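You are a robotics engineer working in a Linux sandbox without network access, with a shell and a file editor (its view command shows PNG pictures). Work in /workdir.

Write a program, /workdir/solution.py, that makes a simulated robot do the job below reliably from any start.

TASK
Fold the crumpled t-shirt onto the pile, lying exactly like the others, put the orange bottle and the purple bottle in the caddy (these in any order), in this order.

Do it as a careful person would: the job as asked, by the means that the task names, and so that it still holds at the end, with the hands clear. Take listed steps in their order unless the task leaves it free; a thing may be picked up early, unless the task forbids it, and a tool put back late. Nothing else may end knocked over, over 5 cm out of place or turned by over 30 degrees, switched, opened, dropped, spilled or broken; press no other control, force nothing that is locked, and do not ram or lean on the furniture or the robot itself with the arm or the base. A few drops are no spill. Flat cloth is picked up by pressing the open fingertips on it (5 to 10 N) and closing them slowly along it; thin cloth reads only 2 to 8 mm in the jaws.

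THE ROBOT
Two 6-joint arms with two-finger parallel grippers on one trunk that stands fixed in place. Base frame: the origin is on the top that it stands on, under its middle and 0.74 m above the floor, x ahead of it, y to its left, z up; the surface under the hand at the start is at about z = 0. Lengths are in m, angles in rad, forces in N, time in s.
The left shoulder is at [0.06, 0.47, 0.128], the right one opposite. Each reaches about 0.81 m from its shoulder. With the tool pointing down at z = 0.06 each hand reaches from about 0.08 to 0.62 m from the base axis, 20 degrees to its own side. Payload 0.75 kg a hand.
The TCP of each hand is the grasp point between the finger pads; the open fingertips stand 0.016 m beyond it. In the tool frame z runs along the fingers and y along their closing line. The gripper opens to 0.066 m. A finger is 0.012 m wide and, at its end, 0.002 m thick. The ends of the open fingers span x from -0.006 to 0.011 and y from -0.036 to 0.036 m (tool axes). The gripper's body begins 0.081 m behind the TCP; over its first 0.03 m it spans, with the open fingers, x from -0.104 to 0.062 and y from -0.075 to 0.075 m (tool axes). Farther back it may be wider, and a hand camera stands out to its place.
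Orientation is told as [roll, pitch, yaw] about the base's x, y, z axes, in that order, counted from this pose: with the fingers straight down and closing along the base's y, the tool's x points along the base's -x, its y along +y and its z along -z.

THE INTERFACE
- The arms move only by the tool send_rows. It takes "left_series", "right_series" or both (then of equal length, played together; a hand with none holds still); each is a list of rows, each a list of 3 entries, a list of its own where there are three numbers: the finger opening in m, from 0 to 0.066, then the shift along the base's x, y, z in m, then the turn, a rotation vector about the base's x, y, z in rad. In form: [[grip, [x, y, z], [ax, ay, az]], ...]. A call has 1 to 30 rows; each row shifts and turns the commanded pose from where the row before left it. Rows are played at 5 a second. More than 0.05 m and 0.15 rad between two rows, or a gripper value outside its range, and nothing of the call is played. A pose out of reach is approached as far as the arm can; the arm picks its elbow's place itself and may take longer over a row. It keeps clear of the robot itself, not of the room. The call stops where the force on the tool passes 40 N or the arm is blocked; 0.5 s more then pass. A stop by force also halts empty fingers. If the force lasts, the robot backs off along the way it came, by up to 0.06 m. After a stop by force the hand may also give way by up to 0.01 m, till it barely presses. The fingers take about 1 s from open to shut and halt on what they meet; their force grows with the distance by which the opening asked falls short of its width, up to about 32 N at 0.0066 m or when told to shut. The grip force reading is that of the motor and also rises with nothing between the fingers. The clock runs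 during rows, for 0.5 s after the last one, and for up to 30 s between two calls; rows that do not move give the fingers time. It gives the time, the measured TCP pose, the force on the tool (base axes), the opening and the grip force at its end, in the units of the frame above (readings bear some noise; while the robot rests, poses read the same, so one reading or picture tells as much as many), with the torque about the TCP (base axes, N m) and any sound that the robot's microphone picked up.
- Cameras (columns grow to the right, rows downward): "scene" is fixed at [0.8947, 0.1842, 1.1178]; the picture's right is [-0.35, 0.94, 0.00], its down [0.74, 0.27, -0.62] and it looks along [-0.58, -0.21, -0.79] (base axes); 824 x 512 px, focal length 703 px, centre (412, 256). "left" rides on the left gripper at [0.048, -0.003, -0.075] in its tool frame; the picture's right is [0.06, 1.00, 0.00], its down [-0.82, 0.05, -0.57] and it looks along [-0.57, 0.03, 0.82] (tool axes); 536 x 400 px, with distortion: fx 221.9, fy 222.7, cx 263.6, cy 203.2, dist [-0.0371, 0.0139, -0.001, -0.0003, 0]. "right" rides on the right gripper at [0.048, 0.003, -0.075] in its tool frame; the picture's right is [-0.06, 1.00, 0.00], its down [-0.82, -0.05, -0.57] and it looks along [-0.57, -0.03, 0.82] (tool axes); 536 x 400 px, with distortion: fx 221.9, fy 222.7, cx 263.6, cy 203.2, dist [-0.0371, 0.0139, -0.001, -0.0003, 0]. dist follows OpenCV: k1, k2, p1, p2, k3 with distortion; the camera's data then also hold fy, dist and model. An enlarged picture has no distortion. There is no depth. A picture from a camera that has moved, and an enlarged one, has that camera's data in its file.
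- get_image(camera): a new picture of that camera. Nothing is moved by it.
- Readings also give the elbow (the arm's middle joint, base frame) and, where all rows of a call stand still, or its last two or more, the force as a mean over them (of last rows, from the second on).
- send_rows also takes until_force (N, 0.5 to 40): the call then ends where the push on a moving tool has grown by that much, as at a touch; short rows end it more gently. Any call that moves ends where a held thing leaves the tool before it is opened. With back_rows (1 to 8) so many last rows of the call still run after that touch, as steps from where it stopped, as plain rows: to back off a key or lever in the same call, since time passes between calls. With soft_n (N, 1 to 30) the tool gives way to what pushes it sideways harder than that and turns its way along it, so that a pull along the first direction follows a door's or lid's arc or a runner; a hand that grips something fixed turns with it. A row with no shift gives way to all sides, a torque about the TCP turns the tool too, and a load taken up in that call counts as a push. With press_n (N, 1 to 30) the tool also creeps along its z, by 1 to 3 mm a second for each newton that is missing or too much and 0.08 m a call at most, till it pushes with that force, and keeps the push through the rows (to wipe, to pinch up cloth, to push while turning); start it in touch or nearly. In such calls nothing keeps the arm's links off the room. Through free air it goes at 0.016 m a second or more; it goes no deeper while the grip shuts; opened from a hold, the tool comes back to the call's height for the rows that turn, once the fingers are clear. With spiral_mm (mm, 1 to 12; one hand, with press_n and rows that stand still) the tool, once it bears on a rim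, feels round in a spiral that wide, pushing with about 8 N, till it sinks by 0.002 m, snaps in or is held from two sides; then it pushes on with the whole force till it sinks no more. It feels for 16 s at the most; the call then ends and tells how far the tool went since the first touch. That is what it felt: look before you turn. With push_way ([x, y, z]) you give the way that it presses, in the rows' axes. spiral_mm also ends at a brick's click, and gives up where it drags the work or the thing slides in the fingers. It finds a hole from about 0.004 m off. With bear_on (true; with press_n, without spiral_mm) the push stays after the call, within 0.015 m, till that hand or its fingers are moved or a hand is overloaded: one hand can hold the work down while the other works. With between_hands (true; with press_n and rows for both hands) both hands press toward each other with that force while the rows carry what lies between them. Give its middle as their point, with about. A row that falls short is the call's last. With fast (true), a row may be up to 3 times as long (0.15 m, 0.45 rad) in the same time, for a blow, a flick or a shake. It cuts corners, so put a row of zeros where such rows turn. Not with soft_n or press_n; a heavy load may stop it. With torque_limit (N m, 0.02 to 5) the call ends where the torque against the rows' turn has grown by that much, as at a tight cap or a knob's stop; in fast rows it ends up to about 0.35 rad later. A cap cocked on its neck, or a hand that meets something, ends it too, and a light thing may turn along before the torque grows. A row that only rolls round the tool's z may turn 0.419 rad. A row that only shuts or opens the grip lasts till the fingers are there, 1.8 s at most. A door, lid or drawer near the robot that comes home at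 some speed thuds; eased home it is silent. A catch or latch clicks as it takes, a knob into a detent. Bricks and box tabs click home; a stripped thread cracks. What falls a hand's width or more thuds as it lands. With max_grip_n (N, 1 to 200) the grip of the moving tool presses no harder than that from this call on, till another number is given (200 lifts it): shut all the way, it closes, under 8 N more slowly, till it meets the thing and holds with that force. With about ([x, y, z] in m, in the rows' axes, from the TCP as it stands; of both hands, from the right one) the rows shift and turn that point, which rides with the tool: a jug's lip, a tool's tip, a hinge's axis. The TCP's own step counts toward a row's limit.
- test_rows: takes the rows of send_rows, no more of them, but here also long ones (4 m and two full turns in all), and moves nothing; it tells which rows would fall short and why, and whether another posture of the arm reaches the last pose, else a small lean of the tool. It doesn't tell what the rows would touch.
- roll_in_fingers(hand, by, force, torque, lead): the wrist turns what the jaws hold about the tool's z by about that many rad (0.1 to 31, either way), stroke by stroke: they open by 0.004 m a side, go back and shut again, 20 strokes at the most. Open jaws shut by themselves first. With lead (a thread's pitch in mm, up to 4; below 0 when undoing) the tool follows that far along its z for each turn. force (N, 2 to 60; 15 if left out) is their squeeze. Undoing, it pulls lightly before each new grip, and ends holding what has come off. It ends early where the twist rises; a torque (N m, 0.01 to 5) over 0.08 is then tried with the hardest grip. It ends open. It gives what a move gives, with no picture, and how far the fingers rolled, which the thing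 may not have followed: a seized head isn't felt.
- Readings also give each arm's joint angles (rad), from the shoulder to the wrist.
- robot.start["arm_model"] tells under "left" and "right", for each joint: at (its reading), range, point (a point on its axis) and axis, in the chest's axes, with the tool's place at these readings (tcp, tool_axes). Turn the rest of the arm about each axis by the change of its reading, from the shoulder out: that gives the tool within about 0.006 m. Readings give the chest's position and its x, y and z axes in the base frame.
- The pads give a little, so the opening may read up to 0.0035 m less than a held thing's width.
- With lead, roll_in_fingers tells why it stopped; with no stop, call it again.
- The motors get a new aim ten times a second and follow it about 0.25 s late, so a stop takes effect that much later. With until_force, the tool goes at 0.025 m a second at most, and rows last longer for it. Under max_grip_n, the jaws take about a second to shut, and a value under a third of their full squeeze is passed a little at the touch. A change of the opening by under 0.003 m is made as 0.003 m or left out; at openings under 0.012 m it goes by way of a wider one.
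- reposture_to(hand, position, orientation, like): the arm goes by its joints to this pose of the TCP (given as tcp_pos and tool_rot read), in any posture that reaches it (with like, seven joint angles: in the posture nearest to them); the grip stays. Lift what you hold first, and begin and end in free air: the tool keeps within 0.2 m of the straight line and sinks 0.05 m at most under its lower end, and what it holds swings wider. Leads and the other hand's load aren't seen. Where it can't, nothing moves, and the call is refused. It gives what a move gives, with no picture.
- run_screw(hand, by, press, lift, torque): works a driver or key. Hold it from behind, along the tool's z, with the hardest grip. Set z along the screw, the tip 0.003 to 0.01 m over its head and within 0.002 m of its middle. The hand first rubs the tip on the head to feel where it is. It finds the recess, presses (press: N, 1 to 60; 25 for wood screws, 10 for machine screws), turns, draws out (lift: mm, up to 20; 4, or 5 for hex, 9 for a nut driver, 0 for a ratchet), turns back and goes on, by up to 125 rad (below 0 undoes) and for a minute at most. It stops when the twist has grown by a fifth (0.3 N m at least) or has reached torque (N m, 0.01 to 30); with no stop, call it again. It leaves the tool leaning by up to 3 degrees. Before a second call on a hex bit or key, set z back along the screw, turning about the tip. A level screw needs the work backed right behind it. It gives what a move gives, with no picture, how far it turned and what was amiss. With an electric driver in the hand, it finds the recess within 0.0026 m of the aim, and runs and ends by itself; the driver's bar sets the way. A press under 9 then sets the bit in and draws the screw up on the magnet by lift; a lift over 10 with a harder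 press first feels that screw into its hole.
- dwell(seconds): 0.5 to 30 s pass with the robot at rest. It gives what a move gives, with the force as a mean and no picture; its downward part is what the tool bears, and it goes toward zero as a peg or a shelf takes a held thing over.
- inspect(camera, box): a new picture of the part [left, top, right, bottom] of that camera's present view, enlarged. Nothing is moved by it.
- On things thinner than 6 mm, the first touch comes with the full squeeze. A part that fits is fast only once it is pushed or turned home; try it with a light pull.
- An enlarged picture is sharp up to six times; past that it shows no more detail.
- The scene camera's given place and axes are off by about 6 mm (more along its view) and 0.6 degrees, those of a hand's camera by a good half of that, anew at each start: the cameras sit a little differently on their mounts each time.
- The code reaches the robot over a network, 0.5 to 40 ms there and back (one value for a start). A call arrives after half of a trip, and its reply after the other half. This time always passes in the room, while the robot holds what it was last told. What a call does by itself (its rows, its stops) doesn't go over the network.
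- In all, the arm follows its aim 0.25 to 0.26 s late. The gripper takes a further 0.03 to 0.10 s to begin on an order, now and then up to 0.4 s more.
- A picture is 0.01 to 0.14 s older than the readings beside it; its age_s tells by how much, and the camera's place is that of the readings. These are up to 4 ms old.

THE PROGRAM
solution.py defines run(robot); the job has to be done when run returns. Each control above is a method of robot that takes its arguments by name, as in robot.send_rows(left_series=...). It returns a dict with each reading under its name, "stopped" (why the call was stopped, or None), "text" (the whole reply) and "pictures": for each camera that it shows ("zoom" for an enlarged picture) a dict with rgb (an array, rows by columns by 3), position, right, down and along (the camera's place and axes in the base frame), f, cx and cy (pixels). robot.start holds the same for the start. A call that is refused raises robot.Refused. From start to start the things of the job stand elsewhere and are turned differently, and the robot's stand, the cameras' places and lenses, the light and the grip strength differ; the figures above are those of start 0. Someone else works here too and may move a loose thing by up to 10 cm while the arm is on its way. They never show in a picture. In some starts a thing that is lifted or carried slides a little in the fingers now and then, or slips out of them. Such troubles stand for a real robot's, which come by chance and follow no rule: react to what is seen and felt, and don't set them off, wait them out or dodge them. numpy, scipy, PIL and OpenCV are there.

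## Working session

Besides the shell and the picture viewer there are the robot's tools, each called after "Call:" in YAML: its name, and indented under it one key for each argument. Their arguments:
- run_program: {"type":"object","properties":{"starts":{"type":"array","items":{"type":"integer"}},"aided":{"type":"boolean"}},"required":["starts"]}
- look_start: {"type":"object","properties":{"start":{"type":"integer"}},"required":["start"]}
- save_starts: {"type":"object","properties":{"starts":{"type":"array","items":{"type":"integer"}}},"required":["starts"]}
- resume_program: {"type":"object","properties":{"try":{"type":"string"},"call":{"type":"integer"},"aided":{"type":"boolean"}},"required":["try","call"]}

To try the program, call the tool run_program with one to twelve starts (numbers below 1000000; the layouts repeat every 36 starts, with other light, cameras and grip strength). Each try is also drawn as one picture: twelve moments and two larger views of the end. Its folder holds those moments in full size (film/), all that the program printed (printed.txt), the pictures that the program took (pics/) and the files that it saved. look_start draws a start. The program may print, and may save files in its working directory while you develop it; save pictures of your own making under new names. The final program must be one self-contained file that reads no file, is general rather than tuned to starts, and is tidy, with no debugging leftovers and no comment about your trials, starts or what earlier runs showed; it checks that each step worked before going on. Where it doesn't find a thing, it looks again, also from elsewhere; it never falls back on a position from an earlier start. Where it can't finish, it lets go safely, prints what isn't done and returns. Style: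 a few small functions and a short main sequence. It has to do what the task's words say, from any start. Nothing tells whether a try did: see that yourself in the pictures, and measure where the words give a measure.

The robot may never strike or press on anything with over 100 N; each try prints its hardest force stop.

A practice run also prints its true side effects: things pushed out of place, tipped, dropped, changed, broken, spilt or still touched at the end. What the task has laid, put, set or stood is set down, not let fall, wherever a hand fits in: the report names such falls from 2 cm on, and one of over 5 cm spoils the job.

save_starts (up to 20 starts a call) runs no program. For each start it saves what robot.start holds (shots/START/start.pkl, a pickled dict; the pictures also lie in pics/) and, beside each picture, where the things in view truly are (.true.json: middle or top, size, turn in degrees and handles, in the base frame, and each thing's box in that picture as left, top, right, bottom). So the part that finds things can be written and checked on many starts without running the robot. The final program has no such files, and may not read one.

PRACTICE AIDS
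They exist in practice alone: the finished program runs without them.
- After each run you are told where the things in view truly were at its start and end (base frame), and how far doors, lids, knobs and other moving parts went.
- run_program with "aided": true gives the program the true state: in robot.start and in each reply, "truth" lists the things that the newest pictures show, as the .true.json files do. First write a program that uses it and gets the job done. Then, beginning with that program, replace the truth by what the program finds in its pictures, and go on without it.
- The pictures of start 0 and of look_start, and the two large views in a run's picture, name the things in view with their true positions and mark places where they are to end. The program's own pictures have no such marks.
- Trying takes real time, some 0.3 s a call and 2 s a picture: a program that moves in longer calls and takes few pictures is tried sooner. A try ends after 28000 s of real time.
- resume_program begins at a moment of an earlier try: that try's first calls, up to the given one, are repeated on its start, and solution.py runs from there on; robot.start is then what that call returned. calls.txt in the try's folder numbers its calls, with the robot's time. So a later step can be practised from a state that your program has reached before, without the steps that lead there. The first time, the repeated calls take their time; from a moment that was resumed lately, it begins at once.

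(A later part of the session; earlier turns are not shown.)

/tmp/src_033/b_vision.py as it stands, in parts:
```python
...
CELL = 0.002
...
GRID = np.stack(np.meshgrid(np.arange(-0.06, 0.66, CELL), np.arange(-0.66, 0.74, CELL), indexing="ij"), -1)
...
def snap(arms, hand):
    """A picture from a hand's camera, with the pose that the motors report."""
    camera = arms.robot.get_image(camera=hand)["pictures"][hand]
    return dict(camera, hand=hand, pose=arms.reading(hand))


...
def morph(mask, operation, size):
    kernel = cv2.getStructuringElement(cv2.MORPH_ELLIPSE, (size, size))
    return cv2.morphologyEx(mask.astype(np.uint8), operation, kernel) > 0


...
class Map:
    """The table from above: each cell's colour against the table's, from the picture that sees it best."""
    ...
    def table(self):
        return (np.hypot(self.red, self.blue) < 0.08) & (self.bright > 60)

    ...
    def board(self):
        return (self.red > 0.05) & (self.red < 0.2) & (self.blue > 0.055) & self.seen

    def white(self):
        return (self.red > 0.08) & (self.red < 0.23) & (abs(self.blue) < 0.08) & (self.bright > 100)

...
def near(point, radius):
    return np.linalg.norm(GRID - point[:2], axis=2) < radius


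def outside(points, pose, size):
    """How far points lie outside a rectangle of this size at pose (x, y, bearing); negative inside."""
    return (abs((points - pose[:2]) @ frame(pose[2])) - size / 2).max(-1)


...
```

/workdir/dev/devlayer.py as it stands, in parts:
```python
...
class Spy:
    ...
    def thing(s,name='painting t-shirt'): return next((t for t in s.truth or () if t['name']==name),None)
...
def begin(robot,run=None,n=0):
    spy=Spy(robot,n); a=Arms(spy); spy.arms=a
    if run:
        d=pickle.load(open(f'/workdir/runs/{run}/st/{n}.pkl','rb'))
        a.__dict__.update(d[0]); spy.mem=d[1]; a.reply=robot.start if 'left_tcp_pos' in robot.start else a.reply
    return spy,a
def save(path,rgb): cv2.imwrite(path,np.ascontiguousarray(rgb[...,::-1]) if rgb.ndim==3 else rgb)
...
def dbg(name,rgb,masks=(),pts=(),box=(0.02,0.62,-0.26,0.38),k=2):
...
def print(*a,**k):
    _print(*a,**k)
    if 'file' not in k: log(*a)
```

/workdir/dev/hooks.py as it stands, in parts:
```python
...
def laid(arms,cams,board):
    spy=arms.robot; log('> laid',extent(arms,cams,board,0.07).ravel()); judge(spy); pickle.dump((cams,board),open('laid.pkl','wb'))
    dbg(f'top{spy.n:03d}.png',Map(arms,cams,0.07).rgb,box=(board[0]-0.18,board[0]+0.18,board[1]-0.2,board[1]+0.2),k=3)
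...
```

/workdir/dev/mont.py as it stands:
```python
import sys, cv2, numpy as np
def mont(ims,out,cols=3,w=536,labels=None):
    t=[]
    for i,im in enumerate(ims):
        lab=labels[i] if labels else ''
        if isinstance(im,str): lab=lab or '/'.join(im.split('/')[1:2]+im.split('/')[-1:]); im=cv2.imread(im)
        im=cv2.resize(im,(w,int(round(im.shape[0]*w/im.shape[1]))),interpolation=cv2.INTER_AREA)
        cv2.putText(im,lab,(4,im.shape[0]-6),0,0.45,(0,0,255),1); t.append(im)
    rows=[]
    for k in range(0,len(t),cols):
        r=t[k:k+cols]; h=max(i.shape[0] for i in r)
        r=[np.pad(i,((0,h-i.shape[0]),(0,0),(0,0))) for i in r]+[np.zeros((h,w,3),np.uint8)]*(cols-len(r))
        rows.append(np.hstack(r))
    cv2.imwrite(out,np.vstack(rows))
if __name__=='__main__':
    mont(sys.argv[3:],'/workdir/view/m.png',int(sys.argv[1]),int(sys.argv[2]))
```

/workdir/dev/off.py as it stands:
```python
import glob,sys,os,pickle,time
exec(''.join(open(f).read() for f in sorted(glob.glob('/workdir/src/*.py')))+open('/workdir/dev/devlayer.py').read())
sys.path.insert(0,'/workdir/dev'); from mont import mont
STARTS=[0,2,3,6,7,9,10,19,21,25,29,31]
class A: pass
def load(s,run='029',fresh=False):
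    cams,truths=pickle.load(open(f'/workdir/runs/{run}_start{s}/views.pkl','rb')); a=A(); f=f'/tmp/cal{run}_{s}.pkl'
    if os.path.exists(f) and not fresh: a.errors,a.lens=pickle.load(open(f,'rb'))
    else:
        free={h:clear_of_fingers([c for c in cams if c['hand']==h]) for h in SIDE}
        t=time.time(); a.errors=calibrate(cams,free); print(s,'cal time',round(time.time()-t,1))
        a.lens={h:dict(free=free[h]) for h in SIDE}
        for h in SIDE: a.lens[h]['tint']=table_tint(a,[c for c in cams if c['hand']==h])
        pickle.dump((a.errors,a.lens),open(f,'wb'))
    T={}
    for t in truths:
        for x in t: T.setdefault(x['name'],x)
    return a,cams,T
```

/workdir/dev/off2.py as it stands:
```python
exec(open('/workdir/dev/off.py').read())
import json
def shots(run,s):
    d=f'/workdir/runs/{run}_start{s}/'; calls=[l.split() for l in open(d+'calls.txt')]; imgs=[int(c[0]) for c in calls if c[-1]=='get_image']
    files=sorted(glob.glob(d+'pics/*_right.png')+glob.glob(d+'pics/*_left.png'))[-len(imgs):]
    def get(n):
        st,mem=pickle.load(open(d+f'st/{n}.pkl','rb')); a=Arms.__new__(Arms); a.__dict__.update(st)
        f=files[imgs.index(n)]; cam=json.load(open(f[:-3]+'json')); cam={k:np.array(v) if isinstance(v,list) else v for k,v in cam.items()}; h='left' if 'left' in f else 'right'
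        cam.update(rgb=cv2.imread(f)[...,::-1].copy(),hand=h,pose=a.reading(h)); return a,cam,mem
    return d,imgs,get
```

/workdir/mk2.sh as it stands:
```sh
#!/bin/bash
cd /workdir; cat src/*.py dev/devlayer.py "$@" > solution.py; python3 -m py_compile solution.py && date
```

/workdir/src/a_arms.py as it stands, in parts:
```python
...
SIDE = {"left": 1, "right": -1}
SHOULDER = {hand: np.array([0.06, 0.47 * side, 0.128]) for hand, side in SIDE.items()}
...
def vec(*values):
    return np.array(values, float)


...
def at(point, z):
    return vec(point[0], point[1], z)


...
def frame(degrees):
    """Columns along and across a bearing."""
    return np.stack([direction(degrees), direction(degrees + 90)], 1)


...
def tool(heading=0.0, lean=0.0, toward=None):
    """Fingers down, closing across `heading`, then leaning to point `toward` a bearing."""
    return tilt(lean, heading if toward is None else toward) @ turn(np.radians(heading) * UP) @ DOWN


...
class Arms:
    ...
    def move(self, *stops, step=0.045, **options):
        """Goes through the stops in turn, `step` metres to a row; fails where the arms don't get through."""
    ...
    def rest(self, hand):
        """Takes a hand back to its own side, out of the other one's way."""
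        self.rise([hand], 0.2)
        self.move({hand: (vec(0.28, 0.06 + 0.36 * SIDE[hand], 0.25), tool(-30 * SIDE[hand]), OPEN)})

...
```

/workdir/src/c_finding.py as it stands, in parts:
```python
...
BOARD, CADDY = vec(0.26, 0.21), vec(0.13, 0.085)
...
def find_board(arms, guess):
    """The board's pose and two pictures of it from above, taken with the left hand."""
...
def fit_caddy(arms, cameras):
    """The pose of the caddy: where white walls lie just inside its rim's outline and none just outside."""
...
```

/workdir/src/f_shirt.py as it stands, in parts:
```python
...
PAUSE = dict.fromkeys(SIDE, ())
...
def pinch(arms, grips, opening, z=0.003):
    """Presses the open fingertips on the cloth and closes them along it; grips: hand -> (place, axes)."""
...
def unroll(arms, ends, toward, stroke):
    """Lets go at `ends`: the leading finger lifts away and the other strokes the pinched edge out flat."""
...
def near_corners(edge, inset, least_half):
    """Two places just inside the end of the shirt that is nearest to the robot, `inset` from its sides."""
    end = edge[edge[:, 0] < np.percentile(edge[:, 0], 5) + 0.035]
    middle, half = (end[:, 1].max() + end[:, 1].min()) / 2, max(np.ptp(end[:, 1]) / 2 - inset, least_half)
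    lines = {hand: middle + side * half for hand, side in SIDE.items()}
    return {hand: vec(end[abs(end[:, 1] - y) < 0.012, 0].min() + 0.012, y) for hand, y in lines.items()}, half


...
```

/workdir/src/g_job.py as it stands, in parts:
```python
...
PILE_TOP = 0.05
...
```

View /workdir/view/m.png

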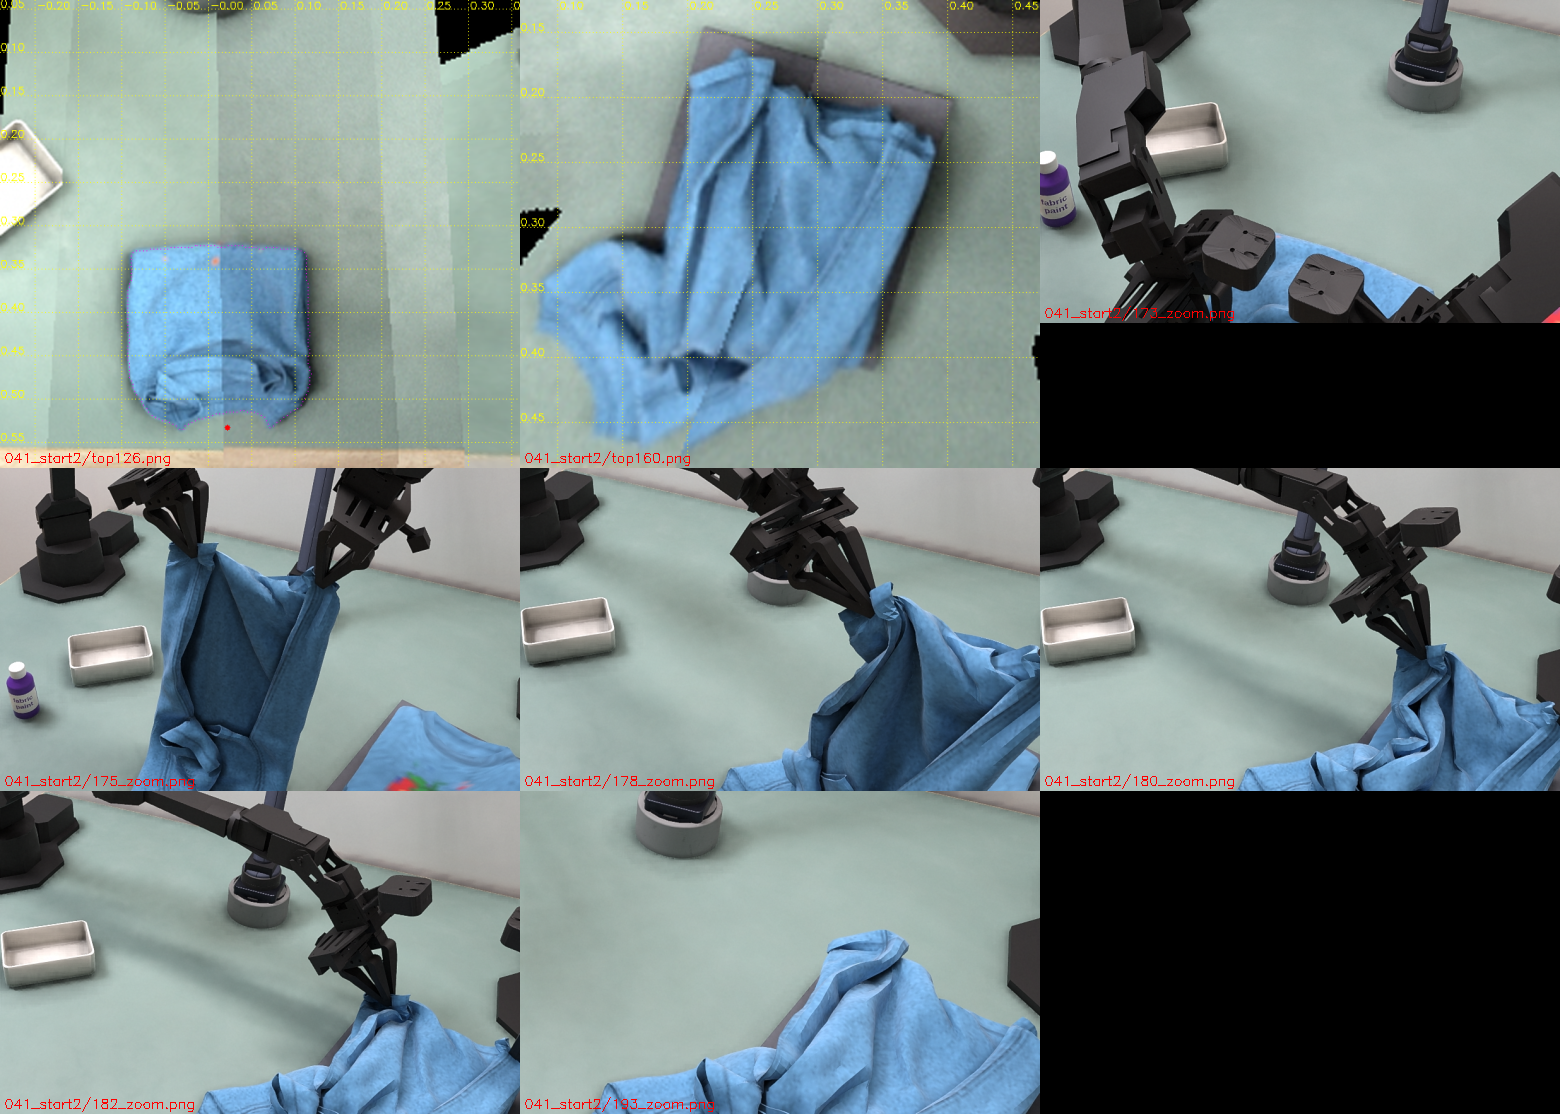

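```bash
cd /workdir && grep -n 'lay_on_pile.pinch\|> lay' runs/040_start2/log.txt | head -3; cat > dev/e41.py <<'E'
def lay_on_pile(arms, edge, length, pile, top):
    spy=arms.robot
    def shot(box):
        spy.shot(box); t=spy.thing()
    grips, half = near_corners(edge, 0.02, 0.064)
    pinch(arms, {hand: (grips[hand], tool(-90 * side, 24)) for hand, side in SIDE.items()}, 0.045, 0.009)
    arms.move(*[{hand: (at(grips[hand] + vec(ahead, 0), z),) for hand in SIDE}
                for ahead, z in ((0.015, 0.07), (0.06, 0.17))], step=0.03)
    shot((330,200,700,512))
    arms.move(*[{hand: (at(grips[hand] + vec(ahead, 0), z),) for hand in SIDE}
                for ahead, z in ((0.1, 0.25), (0.1, top + 0.28))], step=0.03)
    shot((330,150,700,512))
    def stop(along, up):
        return {hand: (at(pile[:2] + frame(pile[2]) @ vec(along, side * half), top + up), tool(pile[2] - 90 * side, 24))
                for hand, side in SIDE.items()}
    end = length / 2 - 0.035
    arms.move(stop(-0.122, 0.265), PAUSE, PAUSE, step=0.03)
    shot((480,150,824,512)); snap(arms,'left'); snap(arms,'right')
    arms.move(stop(-0.122, 0.23), *[stop(end - back, up) for back, up in ((0.18, 0.205), (0.125, 0.15))],step=0.025)
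    shot((480,200,824,512))
    arms.move(stop(end - 0.065, 0.095),step=0.025)
    shot((480,200,824,512))
    arms.move(stop(end - 0.022, 0.048), stop(end, 0.028), step=0.02)
    unroll(arms, {hand: place for hand, (place, _) in stop(end, 0.028).items()}, pile[2], 0.03)
def run(robot):
    spy,arms=begin(robot,'040_start2',139); sc=spy.mem['scene']
    edge=np.load('/workdir/runs/040_start2/edge126.npy'); board=vec(0.311,0.262,-12.466); box=np.array([[-0.106,-0.09],[0.112,0.094]])
    lay_on_pile(arms,edge,0.2378,board+(*frame(board[2])@box.mean(0),0),PILE_TOP)
    arms.rest('right')
    _,cameras=find_board(arms,board); laid(arms,cameras,board); spy.shot((520,300,824,512))
E
./mk2.sh dev/hooks.py dev/e41.py
```

```text
110:> lay 0.23779998569488497 [  0.311   0.262 -12.466] [-0.106 -0.09   0.112  0.094]
111:[140] lay_on_pile.pinch:826 t=219.7 w=1518 | l [290  87  19] F[ 1 -1  3] g0.0451 | r [294 -86  24] F[0 1 2] g0.0466 
112:[141] lay_on_pile.pinch:827 t=220.7 w=1541 | l [291  87  11] F[0 0 2] g0.0448 | r [295 -83  11] F[-3 -3  6] g0.0462 
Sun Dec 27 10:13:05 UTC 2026
```

Call:
resume_program:
  try: "040_start2"
  call: 139
  aided: true

```text
start 2: the program ran to its end; ended at 254 s after 26 calls; force stops 0; side effects: shirt board was pushed out of place; picture: runs/042_start2/film.png
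truly, at the start (base frame, m): painting t-shirt middle [0.261, 0.126, 0.032], its own corners (two of the hem, then the upper outer ends) [[0.34, 0.133, 0.001], [0.268, 0.122, 0.001], [0.207, 0.223, 0.001], [0.319, 0.051, 0.001]], the middle of its top edge [0.175, 0.145, 0.005], 21% lying open; orange bottle middle [0.436, -0.185, 0.044], turned 84.0 degrees; paint caddy top [0.263, -0.24, 0.004], turned -50.0 degrees; purple bottle middle [0.408, -0.296, 0.044], turned 133.0 degrees; caddy middle [0.263, -0.24, 0.02], turned -50.0 degrees
truly, at the end (base frame, m): painting t-shirt middle [0.335, 0.267, 0.058], its own corners (two of the hem, then the upper outer ends) [[0.264, 0.157, 0.042], [0.307, 0.37, 0.01], [0.269, 0.257, 0.067], [0.297, 0.256, 0.061]], the middle of its top edge [0.204, 0.312, 0.051], 35% lying open; orange bottle middle [0.491, -0.355, 0.044], turned 84.0 degrees; paint caddy top [0.263, -0.24, 0.004], turned -50.0 degrees; purple bottle middle [0.408, -0.296, 0.044], turned 133.0 degrees; caddy middle [0.263, -0.24, 0.02], turned -50.0 degrees; folded t-shirt middle [0.31, 0.267, 0.039], turned 79.0 degrees; folded t-shirt middle [0.303, 0.272, 0.018], turned 78.0 degrees; shirt board middle [0.306, 0.265, 0.004], turned 79.0 degrees
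> true corners [[-106, -75], [-102, 89], [116, -99], [121, 98]] neck [-113, 24] top 0.083 open 0.35
```

```bash
cd /workdir; grep -v look runs/042_start2/log.txt | cut -c1-200; python3 dev/mont.py 3 520 $(ls runs/042_start2/pics/*.png | tail -12 | head -9) $(ls runs/042_start2/pics/*.png | tail -1) runs/042_start2/top1*.png
```

```text
[140] lay_on_pile.pinch:826 t=219.5 w=11 | l [289  87  18] F[0 0 2] g0.0451 | r [293 -85  24] F[1 2 2] g0.0466 
[141] lay_on_pile.pinch:827 t=220.6 w=25 | l [291  87  11] F[ 0 -1  3] g0.0451 | r [297 -82  12] F[-1 -2  5] g0.0462 
[142] lay_on_pile.pinch:828 t=222.7 w=49 | l [297  87   8] F[0 0 8] g0.0059 | r [300 -82  12] F[ 0 -2  8] g0.0067 
[143] run.lay_on_pile:1175 t=224.6 w=73 | l [347  92 153] F[-1  1 -2] g0.0059 | r [349 -83 153] F[-2  0 -2] g0.0063 
   truth own [[0.391, -0.037, 0.012], [0.397, 0.074, 0.016], [0.356, -0.019, 0.044], [0.354, 0.006, 0.063]] neck [0.436, 0.032, 0.002] top 0.173 corners [[0.411, -0.081, 0.032], [0.429, 0.114, 0.009],
[145] run.lay_on_pile:1178 t=226.6 w=99 | l [395  84 334] F[-6  4 -5] g0.0059 | r [400 -79 337] F[-5 -5 -5] g0.0063 
   truth own [[0.423, -0.084, 0.175], [0.426, 0.111, 0.166], [0.386, -0.023, 0.215], [0.39, -0.003, 0.232]] neck [0.385, 0.033, 0.118] top 0.356 corners [[0.461, -0.086, 0.212], [0.445, 0.105, 0.2], [
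[147] run.lay_on_pile:1185 t=230.2 w=172 | l [216 374 323] F[ 2 -2  2] g0.0059 | r [174 204 308] F[ 0 -8 -4] g0.0063 
   truth own [[0.184, 0.208, 0.147], [0.243, 0.399, 0.153], [0.174, 0.271, 0.194], [0.2, 0.278, 0.21]] neck [0.202, 0.328, 0.104] top 0.342 corners [[0.267, 0.382, 0.168], [0.203, 0.395, 0.291], [0.16
[151] run.lay_on_pile:1187 t=232.4 w=255 | l [288 355 201] F[0 0 2] g0.0059 | r [260 191 203] F[ -3 -11  -3] g0.0063 
   truth own [[0.245, 0.18, 0.05], [0.313, 0.385, 0.033], [0.233, 0.269, 0.07], [0.283, 0.256, 0.078]] neck [0.196, 0.309, 0.019] top 0.221 corners [[0.33, 0.375, 0.044], [0.231, 0.39, 0.052], [0.191,
[153] run.lay_on_pile:1189 t=233.8 w=310 | l [346 344 141] F[-2  0  0] g0.0059 | r [315 175 151] F[0 2 2] g0.0063 
   truth own [[0.249, 0.179, 0.058], [0.308, 0.371, 0.01], [0.241, 0.264, 0.067], [0.292, 0.26, 0.06]] neck [0.195, 0.309, 0.022] top 0.164 corners [[0.371, 0.356, 0.051], [0.235, 0.39, 0.055], [0.19,
[155] run.lay_on_pile:1191 t=235.5 w=378 | l [417 328  76] F[-4  1  0] g0.0059 | r [369 165  73] F[-5 -8  0] g0.0063 
[156] lay_on_pile.unroll:845 t=241.3 w=457 | l [418 328  74] F[ 3 -1  0] g0.0159 | r [381 161  70] F[2 6 0] g0.0163 
[157] lay_on_pile.unroll:846 t=243.3 w=488 | l [460 317  94] F[-4  0 -1] g0.0603 | r [424 150  86] F[-2 -5 -1] g0.0596 
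[158] lay_on_pile.unroll:847 t=244.4 w=506 | l [473 314 177] F[ 1 -1 -2] g0.0603 | r [440 152 177] F[ 2  5 -1] g0.0596 
[159] rest.rise:184 t=245.3 w=510 | r [442 153 202] F[ 1  2 -3] g0.0596 
[160] run.rest:189 t=248.0 w=516 | r [ 286 -302  277] F[2 3 2] g0.0655 
> laid [-0.116 -0.105  0.126  0.112]
> true corners [[-106, -75], [-102, 89], [116, -99], [121, 98]] neck [-113, 24] top 0.083 open 0.35
   truth own [[0.264, 0.157, 0.042], [0.307, 0.37, 0.01], [0.269, 0.257, 0.067], [0.297, 0.256, 0.061]] neck [0.204, 0.312, 0.051] top 0.083 corners [[0.447, 0.34, 0.054], [0.227, 0.374, 0.034], [0.19
```

View /workdir/view/m.png

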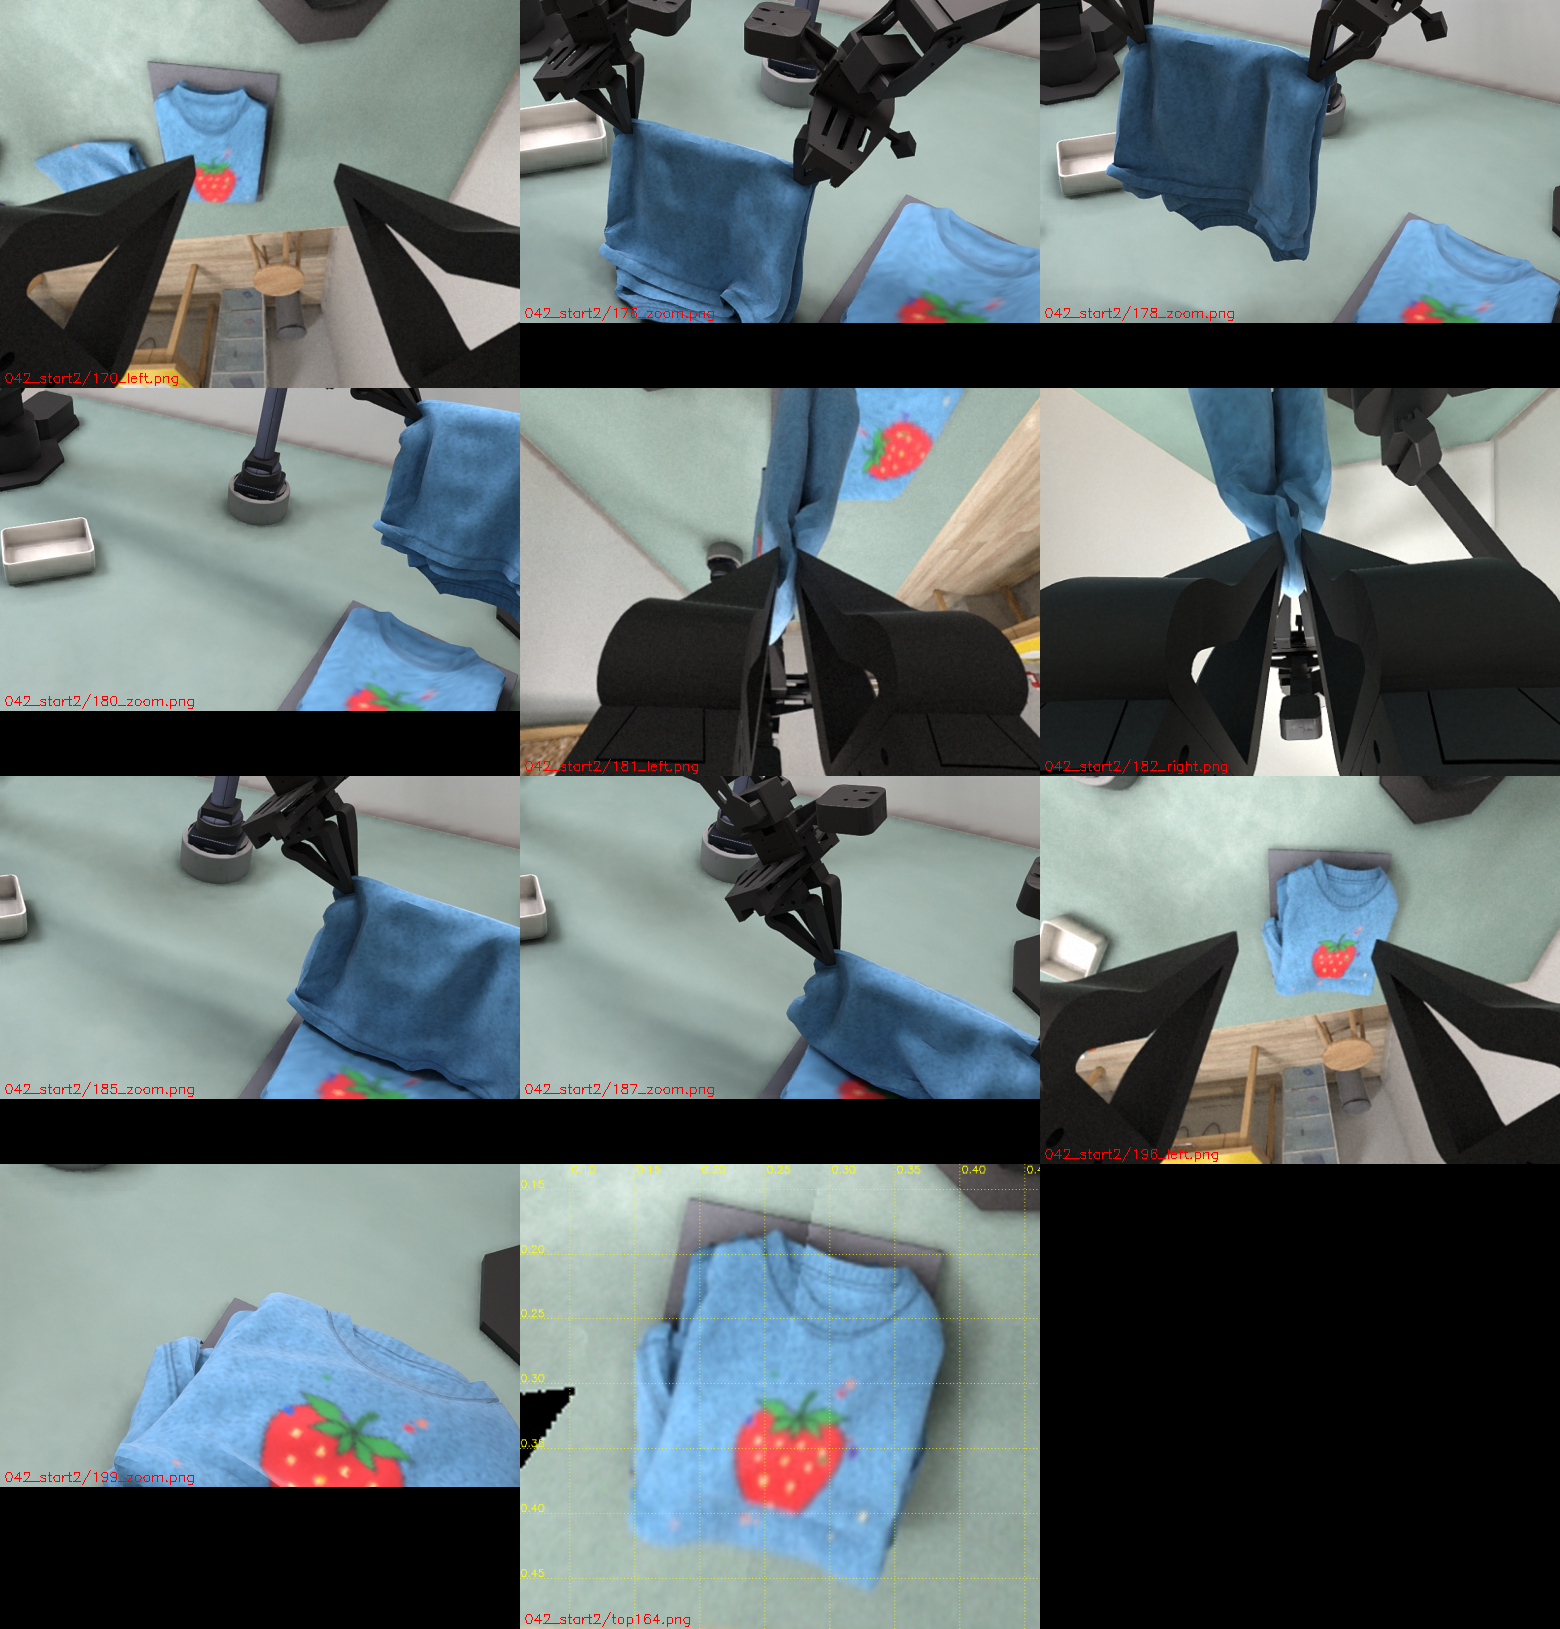

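```bash
cd /workdir && for s in 0 2 4 6 10 12 17 20 23 25 31 33; do echo "== $s"; grep -E 'truth|^fold|^flat' runs/040_start$s/log.txt | tail -n +3 | sed -E 's/np.float64\(([-0-9.]{5})[0-9]*\)/\1/g; s/ top .*//; s/(\.[0-9]{3})[0-9]+/\1/g; s/array//g' | grep -v '\[\]$' | grep -v '^flat' | cut -c1-150; done
```

```text
== 0
   truth [[0.085, -0.092, 0.01], [0.086, 0.217, 0.002], [0.42, 0.308, 0.01], [0.382, -0.092, 0.01]] neck [0.507, 0.075, 0.002]
fold [0.53  0.071] 1.032 -0.125 {'left': 0.233, 'right': 0.180} ['left', 'right']
   truth [[0.115, -0.097, 0.008], [0.087, 0.15, 0.015], [0.414, 0.014, 0.007], [0.368, 0.047, 0.018]] neck [0.513, 0.074, 0.002]
fold [0.528 0.073] 1.296 -0.399 {'left': 0.102, 'right': 0.147} ['left', 'right']
   truth [[0.111, 0.037, 0.015], [0.091, 0.112, 0.016], [0.404, 0.016, 0.007], [0.357, 0.049, 0.018]] neck [0.505, 0.075, 0.002]
   truth [[0.483, 0.026, 0.032], [0.437, 0.128, 0.041], [0.408, 0.024, 0.005], [0.366, 0.062, 0.019]] neck [0.514, 0.067, 0.002]
== 2
   truth [[0.105, -0.117, 0.002], [0.085, 0.175, 0.002], [0.426, 0.254, 0.008], [0.363, -0.178, 0.007]] neck [0.497, 0.012, 0.002]
fold [0.52  0.002] -3.296 -0.125 {'left': 0.233, 'right': 0.191} ['left', 'right']
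   truth [[0.111, -0.114, 0.003], [0.078, 0.131, 0.018], [0.391, -0.023, 0.011], [0.375, 0.006, 0.012]] neck [0.501, 0.019, 0.002]
fold [0.521 0.008] -2.500 -0.406 {'left': 0.114, 'right': 0.141} ['left', 'right']
   truth [[0.111, -0.024, 0.008], [0.077, 0.083, 0.017], [0.385, -0.02, 0.011], [0.37, 0.009, 0.012]] neck [0.496, 0.021, 0.002]
   truth [[0.447, -0.027, 0.03], [0.423, 0.086, 0.035], [0.39, -0.02, 0.011], [0.369, 0.006, 0.011]] neck [0.493, 0.038, 0.002]
== 4
   truth [[0.089, -0.121, 0.016], [0.084, 0.182, 0.01], [0.381, 0.244, 0.001], [0.422, -0.132, 0.018]] neck [0.503, 0.045, 0.002]
fold [0.523 0.041] 1.048 -0.125 {'left': 0.199, 'right': 0.182} ['left', 'right']
   truth [[0.103, -0.096, 0.018], [0.086, 0.15, 0.018], [0.373, 0.024, 0.015], [0.408, 0.034, 0.014]] neck [0.506, 0.032, 0.002]
fold [0.521 0.032] -0.131 -0.394 {'left': 0.121, 'right': 0.134} ['left', 'right']
   truth [[0.106, 0.002, 0.009], [0.094, 0.07, 0.027], [0.372, 0.025, 0.015], [0.404, 0.035, 0.014]] neck [0.503, 0.035, 0.002]
   truth [[0.465, -0.003, 0.017], [0.477, 0.105, 0.015], [0.369, 0.027, 0.013], [0.403, 0.036, 0.015]] neck [0.501, 0.04, 0.002]
== 6
   truth [[0.09, -0.125, 0.006], [0.081, 0.18, 0.002], [0.423, 0.255, 0.008], [0.384, -0.214, 0.014]] neck [0.497, 0.012, 0.002]
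fold [0.521 0.006] -3.397 -0.125 {'left': 0.233, 'right': 0.227} ['left', 'right']
   truth [[0.089, -0.07, 0.033], [0.08, 0.128, 0.015], [0.392, -0.024, 0.015], [0.411, 0.047, 0.018]] neck [0.499, 0.011, 0.002]
fold [0.519 0.008] -3.150 -0.403 {'left': 0.106, 'right': 0.108} ['left', 'right']
   truth [[0.074, -0.046, 0.031], [0.07, 0.094, 0.01], [0.384, -0.022, 0.013], [0.395, 0.05, 0.018]] neck [0.491, 0.016, 0.002]
   truth [[0.393, -0.041, 0.052], [0.404, 0.091, 0.052], [0.391, -0.023, 0.012], [0.391, 0.049, 0.012]] neck [0.491, 0.031, 0.002]
== 10
   truth [[0.082, -0.09, 0.006], [0.085, 0.229, 0.002], [0.414, 0.304, 0.015], [0.425, -0.169, 0.011]] neck [0.505, 0.074, 0.002]
fold [0.536 0.068] 0.516 -0.125 {'left': 0.231, 'right': 0.238} ['left', 'right']
   truth [[0.08, -0.031, 0.011], [0.085, 0.163, 0.018], [0.397, 0.04, 0.021], [0.417, 0.117, 0.018]] neck [0.509, 0.066, 0.002]
fold [0.532 0.062] -0.260 -0.405 {'left': 0.114, 'right': 0.113} ['left', 'right']
   truth [[0.09, 0.029, 0.018], [0.083, 0.125, 0.014], [0.392, 0.037, 0.02], [0.408, 0.115, 0.018]] neck [0.504, 0.068, 0.002]
   truth [[0.462, 0.026, 0.006], [0.463, 0.156, 0.019], [0.38, 0.034, 0.019], [0.395, 0.111, 0.01]] neck [0.49, 0.066, 0.002]
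== 12
   truth [[0.093, -0.126, 0.002], [0.094, 0.178, 0.002], [0.44, 0.24, 0.005], [0.431, -0.205, 0.012]] neck [0.514, 0.04, 0.002]
fold [0.527 0.033] 0.919 -0.125 {'left': 0.192, 'right': 0.233} ['left', 'right']
   truth [[0.093, -0.045, 0.009], [0.133, 0.189, 0.002], [0.425, 0.049, 0.02], [0.427, 0.085, 0.028]] neck [0.507, 0.036, 0.002]
fold [0.518 0.031] 0.670 -0.388 {'left': 0.153, 'right': 0.100} ['left', 'right']
   truth [[0.098, -0.045, 0.014], [0.133, 0.051, 0.02], [0.421, 0.048, 0.02], [0.419, 0.083, 0.029]] neck [0.504, 0.039, 0.002]
   truth [[0.475, -0.033, 0.018], [0.465, 0.082, 0.018], [0.416, 0.046, 0.018], [0.411, 0.08, 0.014]] neck [0.496, 0.041, 0.002]
== 17
   truth [[0.091, -0.127, 0.002], [0.096, 0.188, 0.002], [0.419, 0.255, 0.007], [0.445, -0.139, 0.001]] neck [0.51, 0.047, 0.002]
fold [0.524 0.046] 1.984 -0.125 {'left': 0.192, 'right': 0.190} ['left', 'right']
   truth [[0.101, -0.087, 0.017], [0.122, 0.183, 0.002], [0.423, 0.031, 0.011], [0.408, 0.043, 0.044]] neck [0.512, 0.044, 0.002]
fold [0.523 0.04 ] 1.193 -0.390 {'left': 0.144, 'right': 0.121} ['left', 'right']
   truth [[0.113, 0.001, 0.01], [0.12, 0.05, 0.015], [0.421, 0.03, 0.011], [0.401, 0.038, 0.043]] neck [0.51, 0.044, 0.002]
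   truth [[0.488, 0.012, 0.012], [0.476, 0.106, 0.024], [0.421, 0.03, 0.009], [0.404, 0.036, 0.031]] neck [0.51, 0.048, 0.005]
== 20
   truth [[0.099, -0.123, 0.002], [0.1, 0.178, 0.005], [0.43, 0.271, 0.012], [0.453, -0.122, 0.001]] neck [0.517, 0.041, 0.002]
fold [0.536 0.042] 1.793 -0.125 {'left': 0.229, 'right': 0.184} ['left', 'right']
   truth [[0.145, -0.137, 0.005], [0.106, 0.107, 0.012], [0.436, -0.013, 0.009], [0.441, 0.038, 0.025]] neck [0.527, 0.032, 0.002]
fold [0.541 0.028] 1.095e-07 -0.402 {'left': 0.099, 'right': 0.160} ['left', 'right']
   truth [[0.144, 0.006, 0.017], [0.112, 0.073, 0.017], [0.425, -0.011, 0.009], [0.429, 0.042, 0.026]] neck [0.518, 0.032, 0.002]
   truth [[0.486, -0.013, 0.013], [0.49, 0.087, 0.012], [0.426, -0.008, 0.005], [0.433, 0.046, 0.019]] neck [0.517, 0.035, 0.002]
== 23
   truth [[0.097, -0.132, 0.005], [0.098, 0.183, 0.003], [0.459, 0.189, 0.002], [0.444, -0.157, 0.001]] neck [0.517, 0.039, 0.002]
fold [0.535 0.027] 0.516 -0.125 {'left': 0.178, 'right': 0.197} ['left', 'right']
   truth [[0.098, -0.034, 0.02], [0.13, 0.185, 0.011], [0.456, 0.074, 0.024], [0.403, 0.04, 0.035]] neck [0.523, 0.035, 0.002]
fold [0.533 0.023] 5.794e-09 -0.401 {'left': 0.152, 'right': 0.091} ['left']
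   truth [[0.093, -0.022, 0.019], [0.141, 0.043, 0.016], [0.456, 0.075, 0.024], [0.403, 0.041, 0.035]] neck [0.522, 0.035, 0.002]
   truth [[0.515, -0.02, 0.013], [0.487, 0.066, 0.018], [0.462, 0.076, 0.018], [0.414, 0.043, 0.028]] neck [0.531, 0.032, 0.002]
== 25
   truth [[0.092, -0.129, 0.01], [0.087, 0.178, 0.003], [0.438, 0.227, 0.006], [0.445, -0.166, 0.011]] neck [0.496, 0.046, -0.011]
fold [0.52 0.03] 0.666 -0.125 {'left': 0.187, 'right': 0.186} ['left', 'right']
   truth [[0.114, -0.137, 0.01], [0.121, 0.168, 0.011], [0.437, 0.029, 0.019], [0.413, 0.034, 0.042]] neck [0.49, 0.036, -0.025]
fold [0.528 0.028] 0.392 -0.394 {'left': 0.132, 'right': 0.147} ['left', 'right']
   truth [[0.118, -0.004, 0.01], [0.114, 0.06, 0.015], [0.437, 0.029, 0.019], [0.409, 0.031, 0.041]] neck [0.49, 0.036, -0.024]
   truth [[0.475, -0.002, 0.004], [0.498, 0.097, -0.002], [0.451, 0.029, 0.013], [0.423, 0.03, 0.029]] neck [0.486, 0.032, -0.042]
== 31
   truth [[0.114, -0.072, 0.002], [0.09, 0.217, 0.005], [0.416, 0.29, 0.011], [0.377, -0.124, 0.009]] neck [0.504, 0.055, 0.006]
fold [0.52  0.057] -1.979 -0.125 {'left': 0.229, 'right': 0.199} ['left', 'right']
   truth [[0.145, -0.072, 0.002], [0.089, 0.166, 0.019], [0.397, 0.019, 0.013], [0.379, 0.065, 0.02]] neck [0.509, 0.059, 0.005]
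fold [0.519 0.062] -1.322 -0.396 {'left': 0.107, 'right': 0.139} ['left', 'right']
   truth [[0.126, -0.003, 0.02], [0.088, 0.113, 0.009], [0.388, 0.025, 0.013], [0.371, 0.072, 0.02]] neck [0.501, 0.064, 0.004]
   truth [[0.474, -0.02, 0.009], [0.442, 0.126, 0.057], [0.388, 0.025, 0.012], [0.373, 0.069, 0.017]] neck [0.501, 0.062, 0.005]
== 33
   truth [[0.097, -0.09, 0.002], [0.084, 0.202, 0.008], [0.412, 0.314, 0.005], [0.41, -0.069, 0.005]] neck [0.507, 0.078, 0.002]
fold [0.528 0.083] 3.608 -0.125 {'left': 0.232, 'right': 0.171} ['left', 'right']
   truth [[0.099, -0.107, 0.002], [0.09, 0.149, 0.017], [0.41, 0.019, 0.018], [0.414, -0.069, 0.001]] neck [0.512, 0.07, 0.002]
fold [0.53  0.079] 3.080 -0.125 {'left': 0.079, 'right': 0.160} ['right']
   truth [[0.139, -0.127, 0.002], [0.094, 0.135, 0.017], [0.414, 0.014, 0.009], [0.405, 0.03, 0.027]] neck [0.514, 0.06, 0.002]
fold [0.53  0.063] 1.027 -0.401 {'left': 0.096, 'right': 0.167} ['right']
   truth [[0.131, 0.007, 0.01], [0.083, 0.102, 0.017], [0.411, 0.009, 0.009], [0.399, 0.025, 0.028]] neck [0.509, 0.064, 0.002]
fold [0.524 0.073] 2.342 -0.407 {'left': 0.065, 'right': 0.112} ['right']
   truth [[0.128, 0.022, 0.01], [0.08, 0.099, 0.017], [0.411, 0.009, 0.009], [0.398, 0.024, 0.028]] neck [0.508, 0.065, 0.002]
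   truth [[0.445, 0.044, 0.031], [0.411, 0.133, 0.047], [0.395, 0.013, 0.009], [0.383, 0.029, 0.023]] neck [0.495, 0.063, 0.002]
```

```bash
cd /workdir && for s in 10 12 33; do echo "== $s"; grep -n -B4 -A3 -E 'Looking again|Not done' runs/040_start$s/log.txt | sed "s/ t=[0-9.]* w=[0-9]*//; s/{'stops so far[^}]*}//" | cut -c1-330 | head -34; done
```

```text
== 10
119-[148] lay_on_pile.unroll:846 | l [501 369  90] F[-5  0  1] g0.0605 | r [464 208  91] F[-3 -4  3] g0.06 
120-[149] lay_on_pile.unroll:847 | l [514 367 180] F[ 0  1 -3] g0.0605 | r [477 211 159] F[ 1  2 -2] g0.06 
121-[150] rest.rise:184 | r [477 208 219] F[-4 -6  2] g0.06 {'right hand out of reach, approached as far as the arm can': 'row 4 (row 4: joint 2 at its end (1 is at the shoulder); short by 0.007 m and 0.087 rad)'}
122-[151] shirt_onto_pile.rest:189 | r [465 174  96] F[-3 -6  2] g0.06 {'stopped': 'stopped in row 3 (right hand): the force on the tool passed its limit at 40 N (the readings are from after the stop); the commanded pose is now the measured one', 'stops so far': '1, the hardest at 40 N', 'stopped in row 3 (right hand)': 'the for
123:Not done: folding the shirt onto the pile: a move was cut short (stopped in row 3 (right hand): the force on the tool passed its limit at 40 N (the readings are from after the stop); the commanded pose is now the measured one)
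124-[152] run.do:1069 | l [514 367 181] F[-1  0 -1] g0.0605 | r [465 174  95] F[-3 -6  4] g0.06 
125-[153] do.let_go:198 | l [514 367 181] F[ 2 -1  1] g0.066 | r [465 175  94] F[-1 -3  0] g0.066 
126-[154] let_go.rise:184 | r [466 174 156] F[-2 -3 -2] g0.066 
== 12
74-[96] fold_in.pinch:828 | l [129 176   1] F[ 0 -3  8] g0.0015 | r [131 -71   1] F[ 0  3 11] g0.0038 
75-[97] fold_in.fold_over:853 | l [129  75  28] F[-1 11 12] g0.0015 
76-[98] fold_over.unroll:845 | l [133  64  24] F[-2 17 23] g0.0156 
77-[99] fold_over.unroll:846 | l [132  26  12] F[0 1 5] g0.0581 {'stopped': 'stopped in row 8 (left hand): the force on the tool passed its limit at 42 N (the readings are from after the stop) (hand on the other arm); the commanded pose is now the measured one', 'stops so far': '1, the hardest at 42 N', 'stopped in row 8 (left h
78:Looking again: a move was cut short (stopped in row 8 (left hand): the force on the tool passed its limit at 42 N (the readings are from after the stop) (hand on the other arm); the commanded pose is now the measured one)
79-[100] __exit__.trying:208 | l [132  26  12] F[1 0 3] g0.0551 | r [136 -82   2] F[ 0 -4  3] g0.0038 
80-[101] trying.let_go:195 | r [136 -82   2] F[ 0 -3  4] g0.0038 
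81-[102] trying.let_go:198 | l [134  28  12] F[0 7 8] g0.0623 | r [138 -83   2] F[ -1 -13   8] g0.0657 
== 33
57-[78] fold_in.fold_over:853 | l [403  64  27] F[-4  4 -1] g0.0023 
58-[79] fold_over.unroll:845 | l [404  53  23] F[-1  2  1] g0.0165 
59-[80] fold_over.unroll:846 | l [414   3  30] F[-6 10  1] g0.0594 
60-[81] fold_over.unroll:847 | l [414   3  30] F[-6 10  1] g0.0594 {'left hand out of reach, approached as far as the arm can': 'row 1 (row 1: the arm would meet the other arm; short by 0.033 m and 0.0 rad)'}
61:Looking again: the left hand does not get to its place
62-[82] __exit__.trying:208 | l [414   3  30] F[-5 10  0] g0.0594 | r [422 -98   0] F[ 1 -2 10] g0.0033 
63-[83] trying.let_go:195 | r [422 -98   0] F[ 2 -2 10] g0.0033 
64-[84] trying.let_go:198 | l [416   5  30] F[1 0 1] g0.0657 | r [ 423 -100   -1] F[ 2 -1 11] g0.0653 
```

```bash
cd /workdir && grep -h 'out of reach' runs/040_*/log.txt | sed -E "s/ t=.*\{/ {/; s/^\[[0-9]+\] //" | cut -c1-210 | sed -E 's/row [0-9]+/row/g; s/[0-9]\.[0-9]+/#/g' | cut -c1-170 | sort | uniq -c | sort -rn | head -20
```

```text
      1 return_pile.push_board:602 {'left hand out of reach, approached as far as the arm can': "row (row: the arm would meet the robot's body; short by # m and # rad)"}
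      1 return_pile.push_board:601 {'left hand out of reach, approached as far as the arm can': "row (row: the arm would meet the robot's body; short by # m and # rad)"}
      1 rest.rise:184 {'right hand out of reach, approached as far as the arm can': 'row (row: joint 2 at its end (1 is at the shoulder); short by # m and # rad)'}
      1 fold_over.unroll:847 {'left hand out of reach, approached as far as the arm can': 'row (row: the arm would meet the other arm; short by # m and # rad)'}
```

```bash
cd /workdir && cat > /tmp/t3.py <<'E'
exec(open('/workdir/dev/off2.py').read())
import re
for s in (0,2,4,6,10,12,17,20,23,25,31,33):
    d,imgs,get=shots('040',s); L=open(d+'log.txt').read().split('\n'); o=[]
    for i,l in enumerate(L):
        if l.startswith('below'):
            n=int(re.match(r'\[(\d+)',L[i-1])[1])+1; a,cam,mem=get(n)
            cams=[get(k)[1] for k in imgs if k<n-3][-8:]
            c=None
            for j in range(len(cams)-2,-1,-1):
                if cams[j]['pose'][0][2]>0.2 and cams[j+1]['pose'][0][2]>0.2: c=fit_caddy(a,cams[j:j+2]); break
            if c is None: o.append('?'); continue
            v=Map(a,[cam],0.04); r=[]
            for sh in ((0,0),(0.025,0),(0,0.025),(0,-0.025)):
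                cc=c+(*frame(c[2])@vec(*sh)[::-1],0)
                ins=(outside(GRID,cc,CADDY)<-0.004)&v.seen
                tb=v.table()&(v.rgb[...,0]<250); wh=v.white()|(v.rgb[...,0]>=250)
                r.append(round((tb&ins).sum()/(wh&ins).sum(),2))
            o.append(r)
            if len(o)>2: break
    tb=Map(a,[cam],0); print(s,o,'table red p99',np.percentile(tb.rgb[tb.table()&(outside(GRID,c,CADDY)>0.03)][:,0],99))
E
python3 /tmp/t3.py 2>&1 | sed 's/np.float64//g'
```

```text
0 [[(0.0), (0.44), (0.0), (0.0)], [(0.0), (0.35), (0.04), (0.51)]] table red p99 166.0
2 [[(0.0), (0.37), (0.01), (0.48)], [(0.0), (0.39), (0.0), (0.0)]] table red p99 200.0
4 [[(0.0), (0.4), (0.01), (0.43)], [(0.0), (0.49), (0.0), (0.0)]] table red p99 164.0
6 [[(0.0), (0.45), (0.0), (0.0)], [(0.0), (0.4), (0.0), (0.0)], [(0.0), (0.4), (0.0), (0.0)]] table red p99 251.0
10 [[(0.04), (0.22), (0.03), (0.04)], [(0.03), (0.23), (0.39), (0.04)]] table red p99 178.0
12 [[(0.0), (0.43), (0.0), (0.0)], [(0.0), (0.42), (0.5), (0.07)]] table red p99 179.0
17 [[(0.0), (0.4), (0.0), (0.0)], [(0.0), (0.4), (0.05), (0.47)]] table red p99 168.0
20 [[(0.0), (0.41), (0.0), (0.0)], [(0.0), (0.41), (0.0), (0.41)]] table red p99 162.0
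23 [[(0.0), (0.37), (0.0), (0.0)], [(0.0), (0.28), (0.33), (0.02)]] table red p99 202.0
25 [[(0.0), (0.52), (0.0), (0.0)], [(0.0), (0.46), (0.48), (0.08)]] table red p99 155.0
31 [[(0.0), (0.44), (0.0), (0.0)], [(0.0), (0.4), (0.05), (0.57)]] table red p99 160.0
33 [[(0.0), (0.5), (0.0), (0.0)], [(0.0), (0.5), (0.48), (0.02)]] table red p99 205.0
```

```bash
cd /workdir && cat > /tmp/t4.py <<'E'
exec(open('/workdir/dev/off2.py').read())
for s in (6,33,23,2):
    d,imgs,get=shots('040',s); fr=[]
    for n in imgs[16:]:
        try: a,cam,mem=get(n)
        except Exception as e: continue
        v=Map(a,[cam],0); m=v.seen&(GRID[...,0]<0.5)&(GRID[...,0]>0.1)&(abs(GRID[...,1])<0.5)
        fr.append((n,round(((v.rgb[...,0]>=252)&m).sum()/m.sum(),3)))
    print(s,len(fr),sorted(fr,key=lambda x:-x[1])[:12])
d,imgs,get=shots('040',6); cams,board=pickle.load(open(d+'laid.pkl','rb')); a=get(155)[0]
edges=[]
middle=vec(0.32,0.26)
for camera in cams:
    view = Map(a, [camera], 0.006)
    board = morph(view.board() & near(middle, 0.2) & ~near(SHOULDER["left"], 0.11), cv2.MORPH_OPEN, 2)
    edges.append(GRID[board & morph(view.table() & ~view.board(), cv2.MORPH_DILATE, 3)])
edges=np.vstack(edges); print(len(edges))
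for angle in (-30,-15,0,15,30):
    f=least_squares(lambda pose: outside(edges, pose, BOARD - CELL), [*middle[:2], angle],loss="cauchy", f_scale=0.003, x_scale=[1, 1, 500]); print(f.x,f.cost,np.median(abs(f.fun)))
save('/workdir/view/m.png',np.hstack([dbg(None,Map(a,[c],0.006).rgb,pts=edges[::3],box=(0.1,0.5,0.06,0.5),k=3) for c in cams]))
E
python3 /tmp/t4.py 2>&1 | sed 's/np.float64//g'
```

```text
6 137 [(178, (0.247)), (500, (0.2)), (398, (0.187)), (319, (0.153)), (454, (0.151)), (194, (0.129)), (359, (0.128)), (402, (0.118)), (313, (0.116)), (220, (0.114)), (180, (0.099)), (494, (0.097))]
33 60 [(27, (0.069)), (195, (0.048)), (191, (0.04)), (29, (0.038)), (102, (0.028)), (193, (0.028)), (162, (0.027)), (120, (0.026)), (203, (0.026)), (57, (0.024)), (148, (0.023)), (223, (0.022))]
23 52 [(161, (0.049)), (27, (0.04)), (43, (0.04)), (179, (0.04)), (187, (0.034)), (165, (0.028)), (29, (0.025)), (193, (0.025)), (163, (0.022)), (185, (0.021)), (41, (0.02)), (189, (0.02))]
2 52 [(170, (0.047)), (166, (0.035)), (29, (0.03)), (137, (0.028)), (27, (0.027)), (216, (0.027)), (168, (0.024)), (190, (0.024)), (192, (0.02)), (43, (0.017)), (178, (0.017)), (214, (0.017))]
129
[  0.31    0.266 -16.67 ] 0.0003238414947225266 0.000573700502609395
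[  0.31    0.266 -16.67 ] 0.0003238414947226459 0.000573700086898013
[  0.31    0.266 -16.67 ] 0.00032384149472254066 0.0005737005282798052
[ 0.287  0.274 71.602] 0.0010505111922833718 0.0036911729516272695
[ 0.279  0.249 73.629] 0.00030264235059705816 0.0005698414651696682
```

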